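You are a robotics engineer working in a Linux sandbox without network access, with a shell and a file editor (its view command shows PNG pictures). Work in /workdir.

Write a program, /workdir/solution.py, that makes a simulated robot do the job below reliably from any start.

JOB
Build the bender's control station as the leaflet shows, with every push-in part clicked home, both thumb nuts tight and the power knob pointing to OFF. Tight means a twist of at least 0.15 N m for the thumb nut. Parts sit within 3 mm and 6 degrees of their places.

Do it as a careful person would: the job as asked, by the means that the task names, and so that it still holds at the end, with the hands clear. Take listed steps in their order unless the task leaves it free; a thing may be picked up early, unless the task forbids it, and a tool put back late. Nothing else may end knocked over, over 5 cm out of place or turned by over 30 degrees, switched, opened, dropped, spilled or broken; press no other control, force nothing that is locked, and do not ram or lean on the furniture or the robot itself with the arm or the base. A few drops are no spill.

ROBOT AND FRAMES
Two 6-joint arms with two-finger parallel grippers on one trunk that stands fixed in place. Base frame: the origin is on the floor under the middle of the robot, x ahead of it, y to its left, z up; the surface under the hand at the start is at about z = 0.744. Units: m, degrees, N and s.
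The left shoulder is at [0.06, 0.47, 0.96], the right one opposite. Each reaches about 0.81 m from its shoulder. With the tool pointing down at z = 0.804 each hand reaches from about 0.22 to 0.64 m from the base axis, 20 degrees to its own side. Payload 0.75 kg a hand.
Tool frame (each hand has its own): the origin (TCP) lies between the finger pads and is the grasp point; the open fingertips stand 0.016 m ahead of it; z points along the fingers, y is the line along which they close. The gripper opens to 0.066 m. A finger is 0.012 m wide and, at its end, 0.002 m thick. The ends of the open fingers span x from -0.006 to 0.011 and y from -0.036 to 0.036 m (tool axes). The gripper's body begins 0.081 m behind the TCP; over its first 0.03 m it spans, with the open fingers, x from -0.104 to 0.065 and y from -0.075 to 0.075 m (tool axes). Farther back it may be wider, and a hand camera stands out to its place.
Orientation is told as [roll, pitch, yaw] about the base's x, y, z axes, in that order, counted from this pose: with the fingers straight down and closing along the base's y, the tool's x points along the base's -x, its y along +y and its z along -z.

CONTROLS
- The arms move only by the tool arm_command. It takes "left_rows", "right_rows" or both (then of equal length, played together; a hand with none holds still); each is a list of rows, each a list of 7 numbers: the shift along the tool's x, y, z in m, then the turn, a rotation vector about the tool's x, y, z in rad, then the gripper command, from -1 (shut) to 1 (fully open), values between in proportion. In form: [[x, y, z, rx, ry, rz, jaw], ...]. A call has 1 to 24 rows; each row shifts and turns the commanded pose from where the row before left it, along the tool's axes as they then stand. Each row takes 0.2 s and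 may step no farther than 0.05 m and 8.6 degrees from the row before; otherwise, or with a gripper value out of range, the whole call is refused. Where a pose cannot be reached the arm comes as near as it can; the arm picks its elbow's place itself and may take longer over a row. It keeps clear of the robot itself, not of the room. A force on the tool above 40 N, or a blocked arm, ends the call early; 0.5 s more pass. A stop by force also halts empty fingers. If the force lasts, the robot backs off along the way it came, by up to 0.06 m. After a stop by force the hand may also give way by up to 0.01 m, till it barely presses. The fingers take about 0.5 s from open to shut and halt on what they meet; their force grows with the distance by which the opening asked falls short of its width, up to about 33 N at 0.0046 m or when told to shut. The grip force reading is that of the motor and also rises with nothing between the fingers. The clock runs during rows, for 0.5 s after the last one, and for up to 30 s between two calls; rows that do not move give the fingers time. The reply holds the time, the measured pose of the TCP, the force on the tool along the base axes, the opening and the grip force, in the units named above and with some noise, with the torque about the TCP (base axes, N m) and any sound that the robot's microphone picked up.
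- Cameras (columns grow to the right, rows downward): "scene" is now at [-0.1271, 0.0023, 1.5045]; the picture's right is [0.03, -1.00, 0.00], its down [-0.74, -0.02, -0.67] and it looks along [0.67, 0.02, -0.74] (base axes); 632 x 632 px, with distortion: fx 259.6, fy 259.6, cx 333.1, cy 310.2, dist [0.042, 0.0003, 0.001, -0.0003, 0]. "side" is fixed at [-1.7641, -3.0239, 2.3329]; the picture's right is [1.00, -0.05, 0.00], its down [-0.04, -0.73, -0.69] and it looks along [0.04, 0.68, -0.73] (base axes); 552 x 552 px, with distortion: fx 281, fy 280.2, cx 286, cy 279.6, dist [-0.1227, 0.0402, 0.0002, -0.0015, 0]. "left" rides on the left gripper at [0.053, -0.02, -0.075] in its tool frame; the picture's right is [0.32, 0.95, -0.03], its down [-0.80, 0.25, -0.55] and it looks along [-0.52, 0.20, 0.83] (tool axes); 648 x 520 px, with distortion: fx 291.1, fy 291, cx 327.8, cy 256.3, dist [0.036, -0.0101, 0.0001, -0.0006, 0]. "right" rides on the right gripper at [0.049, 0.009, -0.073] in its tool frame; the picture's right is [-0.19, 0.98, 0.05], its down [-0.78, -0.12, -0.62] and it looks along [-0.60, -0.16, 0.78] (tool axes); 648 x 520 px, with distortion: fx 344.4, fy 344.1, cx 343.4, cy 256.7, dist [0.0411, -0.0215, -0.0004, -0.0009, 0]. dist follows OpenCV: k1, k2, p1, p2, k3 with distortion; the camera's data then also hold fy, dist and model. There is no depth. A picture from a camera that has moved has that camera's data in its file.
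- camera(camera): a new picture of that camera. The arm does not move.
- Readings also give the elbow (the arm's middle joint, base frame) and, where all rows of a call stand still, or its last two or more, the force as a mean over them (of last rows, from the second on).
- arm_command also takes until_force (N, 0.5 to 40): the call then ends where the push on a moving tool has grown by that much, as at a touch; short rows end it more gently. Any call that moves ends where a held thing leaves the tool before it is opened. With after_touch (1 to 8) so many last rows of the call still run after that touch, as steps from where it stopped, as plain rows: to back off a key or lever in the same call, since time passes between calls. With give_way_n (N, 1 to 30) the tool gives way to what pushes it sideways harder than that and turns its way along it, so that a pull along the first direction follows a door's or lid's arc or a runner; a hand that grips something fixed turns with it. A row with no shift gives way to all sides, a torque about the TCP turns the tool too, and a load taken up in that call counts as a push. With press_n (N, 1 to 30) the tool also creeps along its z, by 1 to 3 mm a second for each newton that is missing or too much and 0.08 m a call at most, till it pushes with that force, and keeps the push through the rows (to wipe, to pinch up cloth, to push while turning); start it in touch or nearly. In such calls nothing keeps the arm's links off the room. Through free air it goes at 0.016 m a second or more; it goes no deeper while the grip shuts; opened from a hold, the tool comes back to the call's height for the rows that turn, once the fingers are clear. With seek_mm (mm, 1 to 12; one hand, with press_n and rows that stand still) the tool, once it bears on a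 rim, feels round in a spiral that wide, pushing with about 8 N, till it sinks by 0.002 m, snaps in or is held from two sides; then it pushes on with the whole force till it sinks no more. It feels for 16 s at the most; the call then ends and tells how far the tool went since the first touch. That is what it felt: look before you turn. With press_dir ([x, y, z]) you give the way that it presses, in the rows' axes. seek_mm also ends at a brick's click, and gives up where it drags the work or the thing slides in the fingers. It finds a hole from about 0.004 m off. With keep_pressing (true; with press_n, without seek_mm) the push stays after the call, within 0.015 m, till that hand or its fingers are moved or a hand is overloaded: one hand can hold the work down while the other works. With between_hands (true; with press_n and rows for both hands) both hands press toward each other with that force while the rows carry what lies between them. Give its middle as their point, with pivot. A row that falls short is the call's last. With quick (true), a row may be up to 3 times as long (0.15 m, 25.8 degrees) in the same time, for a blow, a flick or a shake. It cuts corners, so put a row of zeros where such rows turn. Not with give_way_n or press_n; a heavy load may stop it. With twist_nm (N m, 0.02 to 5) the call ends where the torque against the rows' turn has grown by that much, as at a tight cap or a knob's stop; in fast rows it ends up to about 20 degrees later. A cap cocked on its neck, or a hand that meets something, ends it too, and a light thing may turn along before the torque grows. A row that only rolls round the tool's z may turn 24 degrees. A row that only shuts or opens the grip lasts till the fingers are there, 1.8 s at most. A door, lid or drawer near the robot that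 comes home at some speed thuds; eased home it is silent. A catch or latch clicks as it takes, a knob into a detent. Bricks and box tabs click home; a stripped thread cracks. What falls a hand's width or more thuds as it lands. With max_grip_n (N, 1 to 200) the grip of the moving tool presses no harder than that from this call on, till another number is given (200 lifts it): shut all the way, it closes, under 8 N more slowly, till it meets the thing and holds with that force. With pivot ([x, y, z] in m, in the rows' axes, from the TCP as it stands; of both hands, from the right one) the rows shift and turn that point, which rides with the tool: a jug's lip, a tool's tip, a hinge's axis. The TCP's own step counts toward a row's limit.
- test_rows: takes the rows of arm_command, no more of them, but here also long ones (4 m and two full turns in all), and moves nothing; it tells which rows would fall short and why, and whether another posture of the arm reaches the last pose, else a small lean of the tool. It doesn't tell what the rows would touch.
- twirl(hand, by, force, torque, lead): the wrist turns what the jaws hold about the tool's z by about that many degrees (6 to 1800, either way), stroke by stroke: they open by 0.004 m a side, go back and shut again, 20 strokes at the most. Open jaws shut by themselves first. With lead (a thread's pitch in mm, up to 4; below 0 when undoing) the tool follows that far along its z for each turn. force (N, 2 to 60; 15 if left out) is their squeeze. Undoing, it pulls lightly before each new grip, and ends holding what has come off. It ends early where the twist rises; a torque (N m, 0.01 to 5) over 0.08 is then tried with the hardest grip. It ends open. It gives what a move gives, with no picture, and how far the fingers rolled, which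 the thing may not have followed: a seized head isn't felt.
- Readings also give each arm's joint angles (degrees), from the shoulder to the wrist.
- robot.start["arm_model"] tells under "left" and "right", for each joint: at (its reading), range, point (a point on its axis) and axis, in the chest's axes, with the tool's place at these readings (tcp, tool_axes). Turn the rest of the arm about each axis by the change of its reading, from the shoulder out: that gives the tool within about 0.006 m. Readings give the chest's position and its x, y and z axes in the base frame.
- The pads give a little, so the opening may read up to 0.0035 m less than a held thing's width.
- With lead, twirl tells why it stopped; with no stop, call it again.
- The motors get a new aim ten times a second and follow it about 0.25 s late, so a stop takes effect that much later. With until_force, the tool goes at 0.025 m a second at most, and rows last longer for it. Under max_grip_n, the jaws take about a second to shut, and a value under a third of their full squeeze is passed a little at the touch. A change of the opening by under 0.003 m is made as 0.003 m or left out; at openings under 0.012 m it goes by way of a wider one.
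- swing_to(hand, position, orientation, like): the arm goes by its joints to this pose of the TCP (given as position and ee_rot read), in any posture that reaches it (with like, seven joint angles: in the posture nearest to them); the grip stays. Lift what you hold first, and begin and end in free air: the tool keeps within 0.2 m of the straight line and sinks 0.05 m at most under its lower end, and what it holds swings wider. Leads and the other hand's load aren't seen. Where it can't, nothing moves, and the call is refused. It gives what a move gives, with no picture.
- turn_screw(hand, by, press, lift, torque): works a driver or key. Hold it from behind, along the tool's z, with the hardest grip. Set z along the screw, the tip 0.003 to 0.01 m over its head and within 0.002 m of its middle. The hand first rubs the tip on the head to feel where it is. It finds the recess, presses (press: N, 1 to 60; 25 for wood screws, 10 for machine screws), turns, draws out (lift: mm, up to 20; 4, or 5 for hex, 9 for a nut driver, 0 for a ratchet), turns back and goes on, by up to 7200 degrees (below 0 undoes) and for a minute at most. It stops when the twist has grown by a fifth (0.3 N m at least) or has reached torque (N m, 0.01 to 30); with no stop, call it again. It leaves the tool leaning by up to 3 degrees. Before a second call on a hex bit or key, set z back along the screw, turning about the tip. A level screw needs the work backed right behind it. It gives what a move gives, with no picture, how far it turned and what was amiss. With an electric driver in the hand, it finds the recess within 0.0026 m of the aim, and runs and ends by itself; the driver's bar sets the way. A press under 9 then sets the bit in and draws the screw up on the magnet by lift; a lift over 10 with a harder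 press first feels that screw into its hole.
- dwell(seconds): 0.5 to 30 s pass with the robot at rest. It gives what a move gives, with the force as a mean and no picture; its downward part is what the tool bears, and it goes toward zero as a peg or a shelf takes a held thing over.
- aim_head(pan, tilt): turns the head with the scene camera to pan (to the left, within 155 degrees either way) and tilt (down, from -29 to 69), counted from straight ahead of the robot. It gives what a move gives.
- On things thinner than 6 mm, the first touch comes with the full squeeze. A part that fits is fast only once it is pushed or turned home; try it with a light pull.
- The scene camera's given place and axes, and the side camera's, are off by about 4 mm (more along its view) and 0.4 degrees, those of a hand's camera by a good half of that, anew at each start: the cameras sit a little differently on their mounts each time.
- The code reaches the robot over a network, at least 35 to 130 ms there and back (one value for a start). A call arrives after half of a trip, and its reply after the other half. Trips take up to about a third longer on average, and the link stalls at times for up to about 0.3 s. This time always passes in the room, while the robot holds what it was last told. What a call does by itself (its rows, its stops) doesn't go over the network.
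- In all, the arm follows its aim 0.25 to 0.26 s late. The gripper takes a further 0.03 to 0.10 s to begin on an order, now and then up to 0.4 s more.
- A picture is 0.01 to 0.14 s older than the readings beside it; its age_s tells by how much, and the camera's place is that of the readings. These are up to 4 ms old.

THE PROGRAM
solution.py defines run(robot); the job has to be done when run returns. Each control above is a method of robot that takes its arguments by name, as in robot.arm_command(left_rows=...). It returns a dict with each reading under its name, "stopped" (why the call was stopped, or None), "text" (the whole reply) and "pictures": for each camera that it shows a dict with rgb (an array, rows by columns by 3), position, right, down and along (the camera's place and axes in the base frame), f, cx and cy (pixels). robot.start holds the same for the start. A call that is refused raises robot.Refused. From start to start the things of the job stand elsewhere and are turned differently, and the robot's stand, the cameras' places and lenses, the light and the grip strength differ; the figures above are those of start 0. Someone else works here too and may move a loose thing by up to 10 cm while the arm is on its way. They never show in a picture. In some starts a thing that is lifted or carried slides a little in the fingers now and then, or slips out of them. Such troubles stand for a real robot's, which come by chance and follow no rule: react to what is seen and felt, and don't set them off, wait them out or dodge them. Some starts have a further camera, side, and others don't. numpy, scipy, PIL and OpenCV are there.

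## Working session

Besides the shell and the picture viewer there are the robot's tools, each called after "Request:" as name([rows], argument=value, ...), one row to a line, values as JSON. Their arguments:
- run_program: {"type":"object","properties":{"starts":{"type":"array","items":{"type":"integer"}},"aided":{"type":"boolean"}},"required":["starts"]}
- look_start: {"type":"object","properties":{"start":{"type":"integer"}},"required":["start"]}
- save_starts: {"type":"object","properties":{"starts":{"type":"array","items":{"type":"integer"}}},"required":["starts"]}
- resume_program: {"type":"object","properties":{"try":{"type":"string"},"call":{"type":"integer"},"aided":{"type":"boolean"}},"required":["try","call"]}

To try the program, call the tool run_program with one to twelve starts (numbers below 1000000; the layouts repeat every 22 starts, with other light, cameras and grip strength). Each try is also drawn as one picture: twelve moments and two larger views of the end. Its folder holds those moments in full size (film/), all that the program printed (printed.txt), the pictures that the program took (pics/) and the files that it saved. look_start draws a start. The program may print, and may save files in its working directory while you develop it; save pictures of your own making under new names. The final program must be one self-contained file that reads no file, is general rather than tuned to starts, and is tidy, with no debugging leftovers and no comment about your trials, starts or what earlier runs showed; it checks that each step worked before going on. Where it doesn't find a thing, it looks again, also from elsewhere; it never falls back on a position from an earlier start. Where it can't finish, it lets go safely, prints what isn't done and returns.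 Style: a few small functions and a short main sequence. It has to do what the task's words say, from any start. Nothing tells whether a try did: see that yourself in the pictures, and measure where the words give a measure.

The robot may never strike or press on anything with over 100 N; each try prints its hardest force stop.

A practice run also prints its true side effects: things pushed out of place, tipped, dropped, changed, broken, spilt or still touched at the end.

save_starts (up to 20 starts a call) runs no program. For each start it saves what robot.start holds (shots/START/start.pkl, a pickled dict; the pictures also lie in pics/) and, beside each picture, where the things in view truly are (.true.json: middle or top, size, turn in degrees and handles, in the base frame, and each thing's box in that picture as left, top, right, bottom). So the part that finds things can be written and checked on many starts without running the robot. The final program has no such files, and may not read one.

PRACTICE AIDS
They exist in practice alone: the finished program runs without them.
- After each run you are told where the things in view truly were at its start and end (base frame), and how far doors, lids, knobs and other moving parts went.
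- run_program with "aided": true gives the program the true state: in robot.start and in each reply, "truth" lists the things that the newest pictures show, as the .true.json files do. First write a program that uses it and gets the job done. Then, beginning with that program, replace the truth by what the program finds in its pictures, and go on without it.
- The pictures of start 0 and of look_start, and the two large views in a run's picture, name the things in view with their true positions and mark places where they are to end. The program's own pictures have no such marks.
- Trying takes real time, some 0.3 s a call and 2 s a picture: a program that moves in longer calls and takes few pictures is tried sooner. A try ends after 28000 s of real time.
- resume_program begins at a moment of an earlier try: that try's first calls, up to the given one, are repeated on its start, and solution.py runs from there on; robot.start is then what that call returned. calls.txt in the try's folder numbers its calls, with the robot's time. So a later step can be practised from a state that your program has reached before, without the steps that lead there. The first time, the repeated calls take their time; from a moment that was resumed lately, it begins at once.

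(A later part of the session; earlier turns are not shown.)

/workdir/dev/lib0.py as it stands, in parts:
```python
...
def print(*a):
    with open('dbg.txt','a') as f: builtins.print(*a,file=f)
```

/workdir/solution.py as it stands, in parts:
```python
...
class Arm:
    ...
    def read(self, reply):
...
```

View /tmp/n.png

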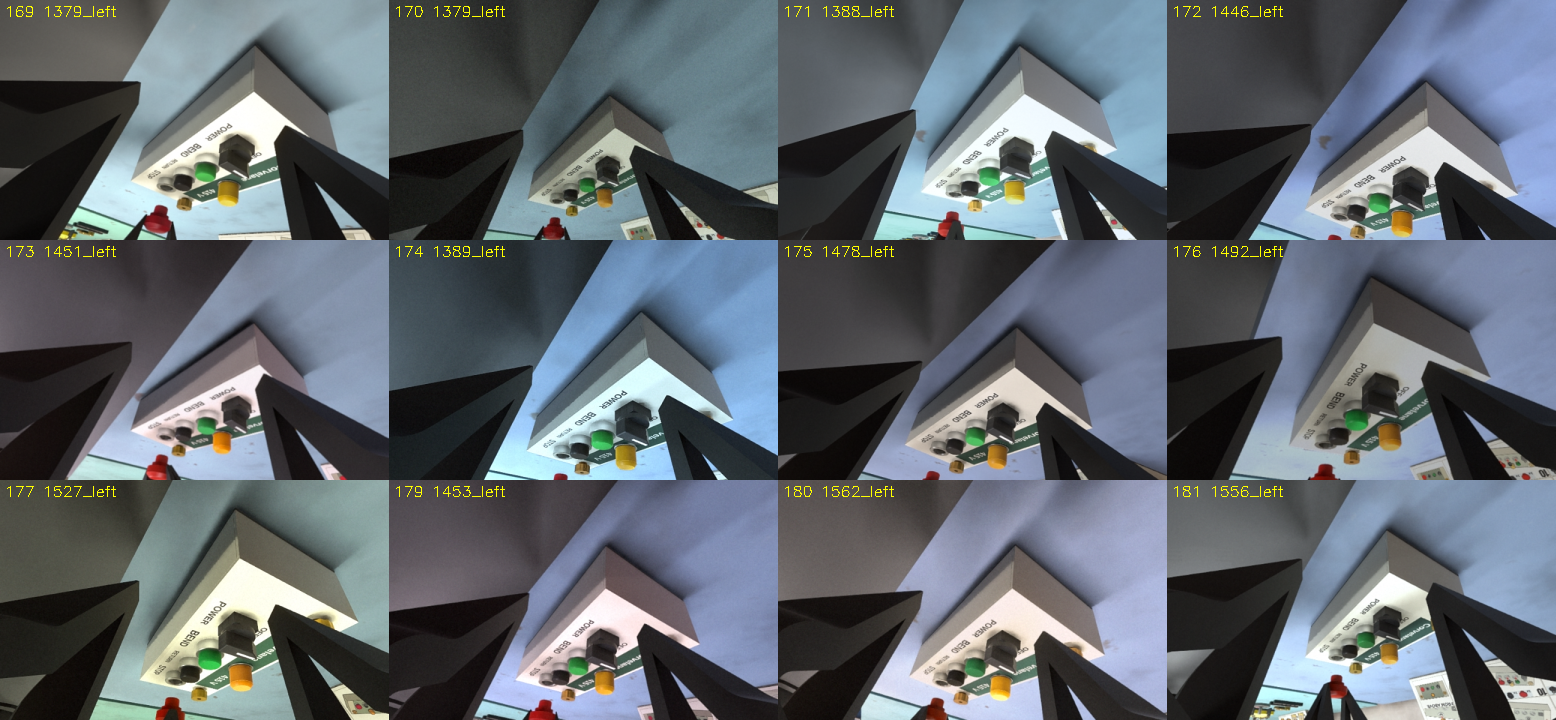

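View /tmp/m.png

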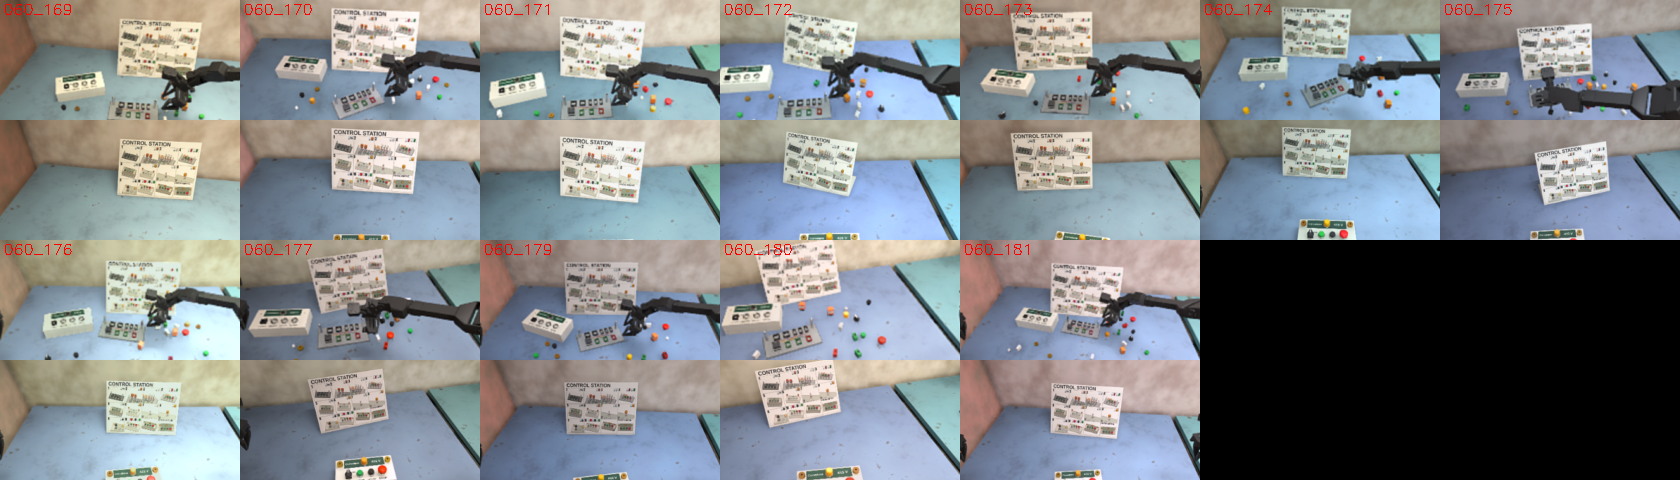

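```bash
cd /workdir && md5sum solution.py dev/solution_060.py && wc -l solution.py && python -c "import ast;ast.parse(open('solution.py').read());print('parses')" && grep -nE "open\(|imwrite|\.save\(|truth|pickle" solution.py; ls runs | tail -15
```

```text
b8dd8af7d598528b7fb0538ba13e96bd  solution.py
b8dd8af7d598528b7fb0538ba13e96bd  dev/solution_060.py
1640 solution.py
parses
058_start167
058_start168
059_start165
060_start169
060_start170
060_start171
060_start172
060_start173
060_start174
060_start175
060_start176
060_start177
060_start179
060_start180
060_start181
```

```bash
cd /workdir && for d in runs/060_start*; do echo "== $d"; cat $d/printed.txt | cut -c1-220 | tail -12; done
```

```text
== runs/060_start169
The control station is built.
== runs/060_start170
The control station is built.
== runs/060_start171
The control station is built.
== runs/060_start172
The control station is built.
== runs/060_start173
Trying again, as the fingers have missed the thumb nut.
Trying again, as the cover has moved.
The control station is built.
== runs/060_start174
Trying again, as the relay is not where it was.
The control station is built.
== runs/060_start175
Trying again, as the cover is not where it was.
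The control station is built.
== runs/060_start176
Trying again, as the thumb nut has slipped out of the fingers.
The control station is built.
== runs/060_start177
Trying again, as the thumb nut is not where it was.
Trying again, as the power knob is not where it was.
Trying again, as the black button cap is not where it was.
The control station is built.
== runs/060_start179
The control station is built.
== runs/060_start180
Trying again, as the power knob is not where it was.
The control station is built.
== runs/060_start181
The control station is built.
```

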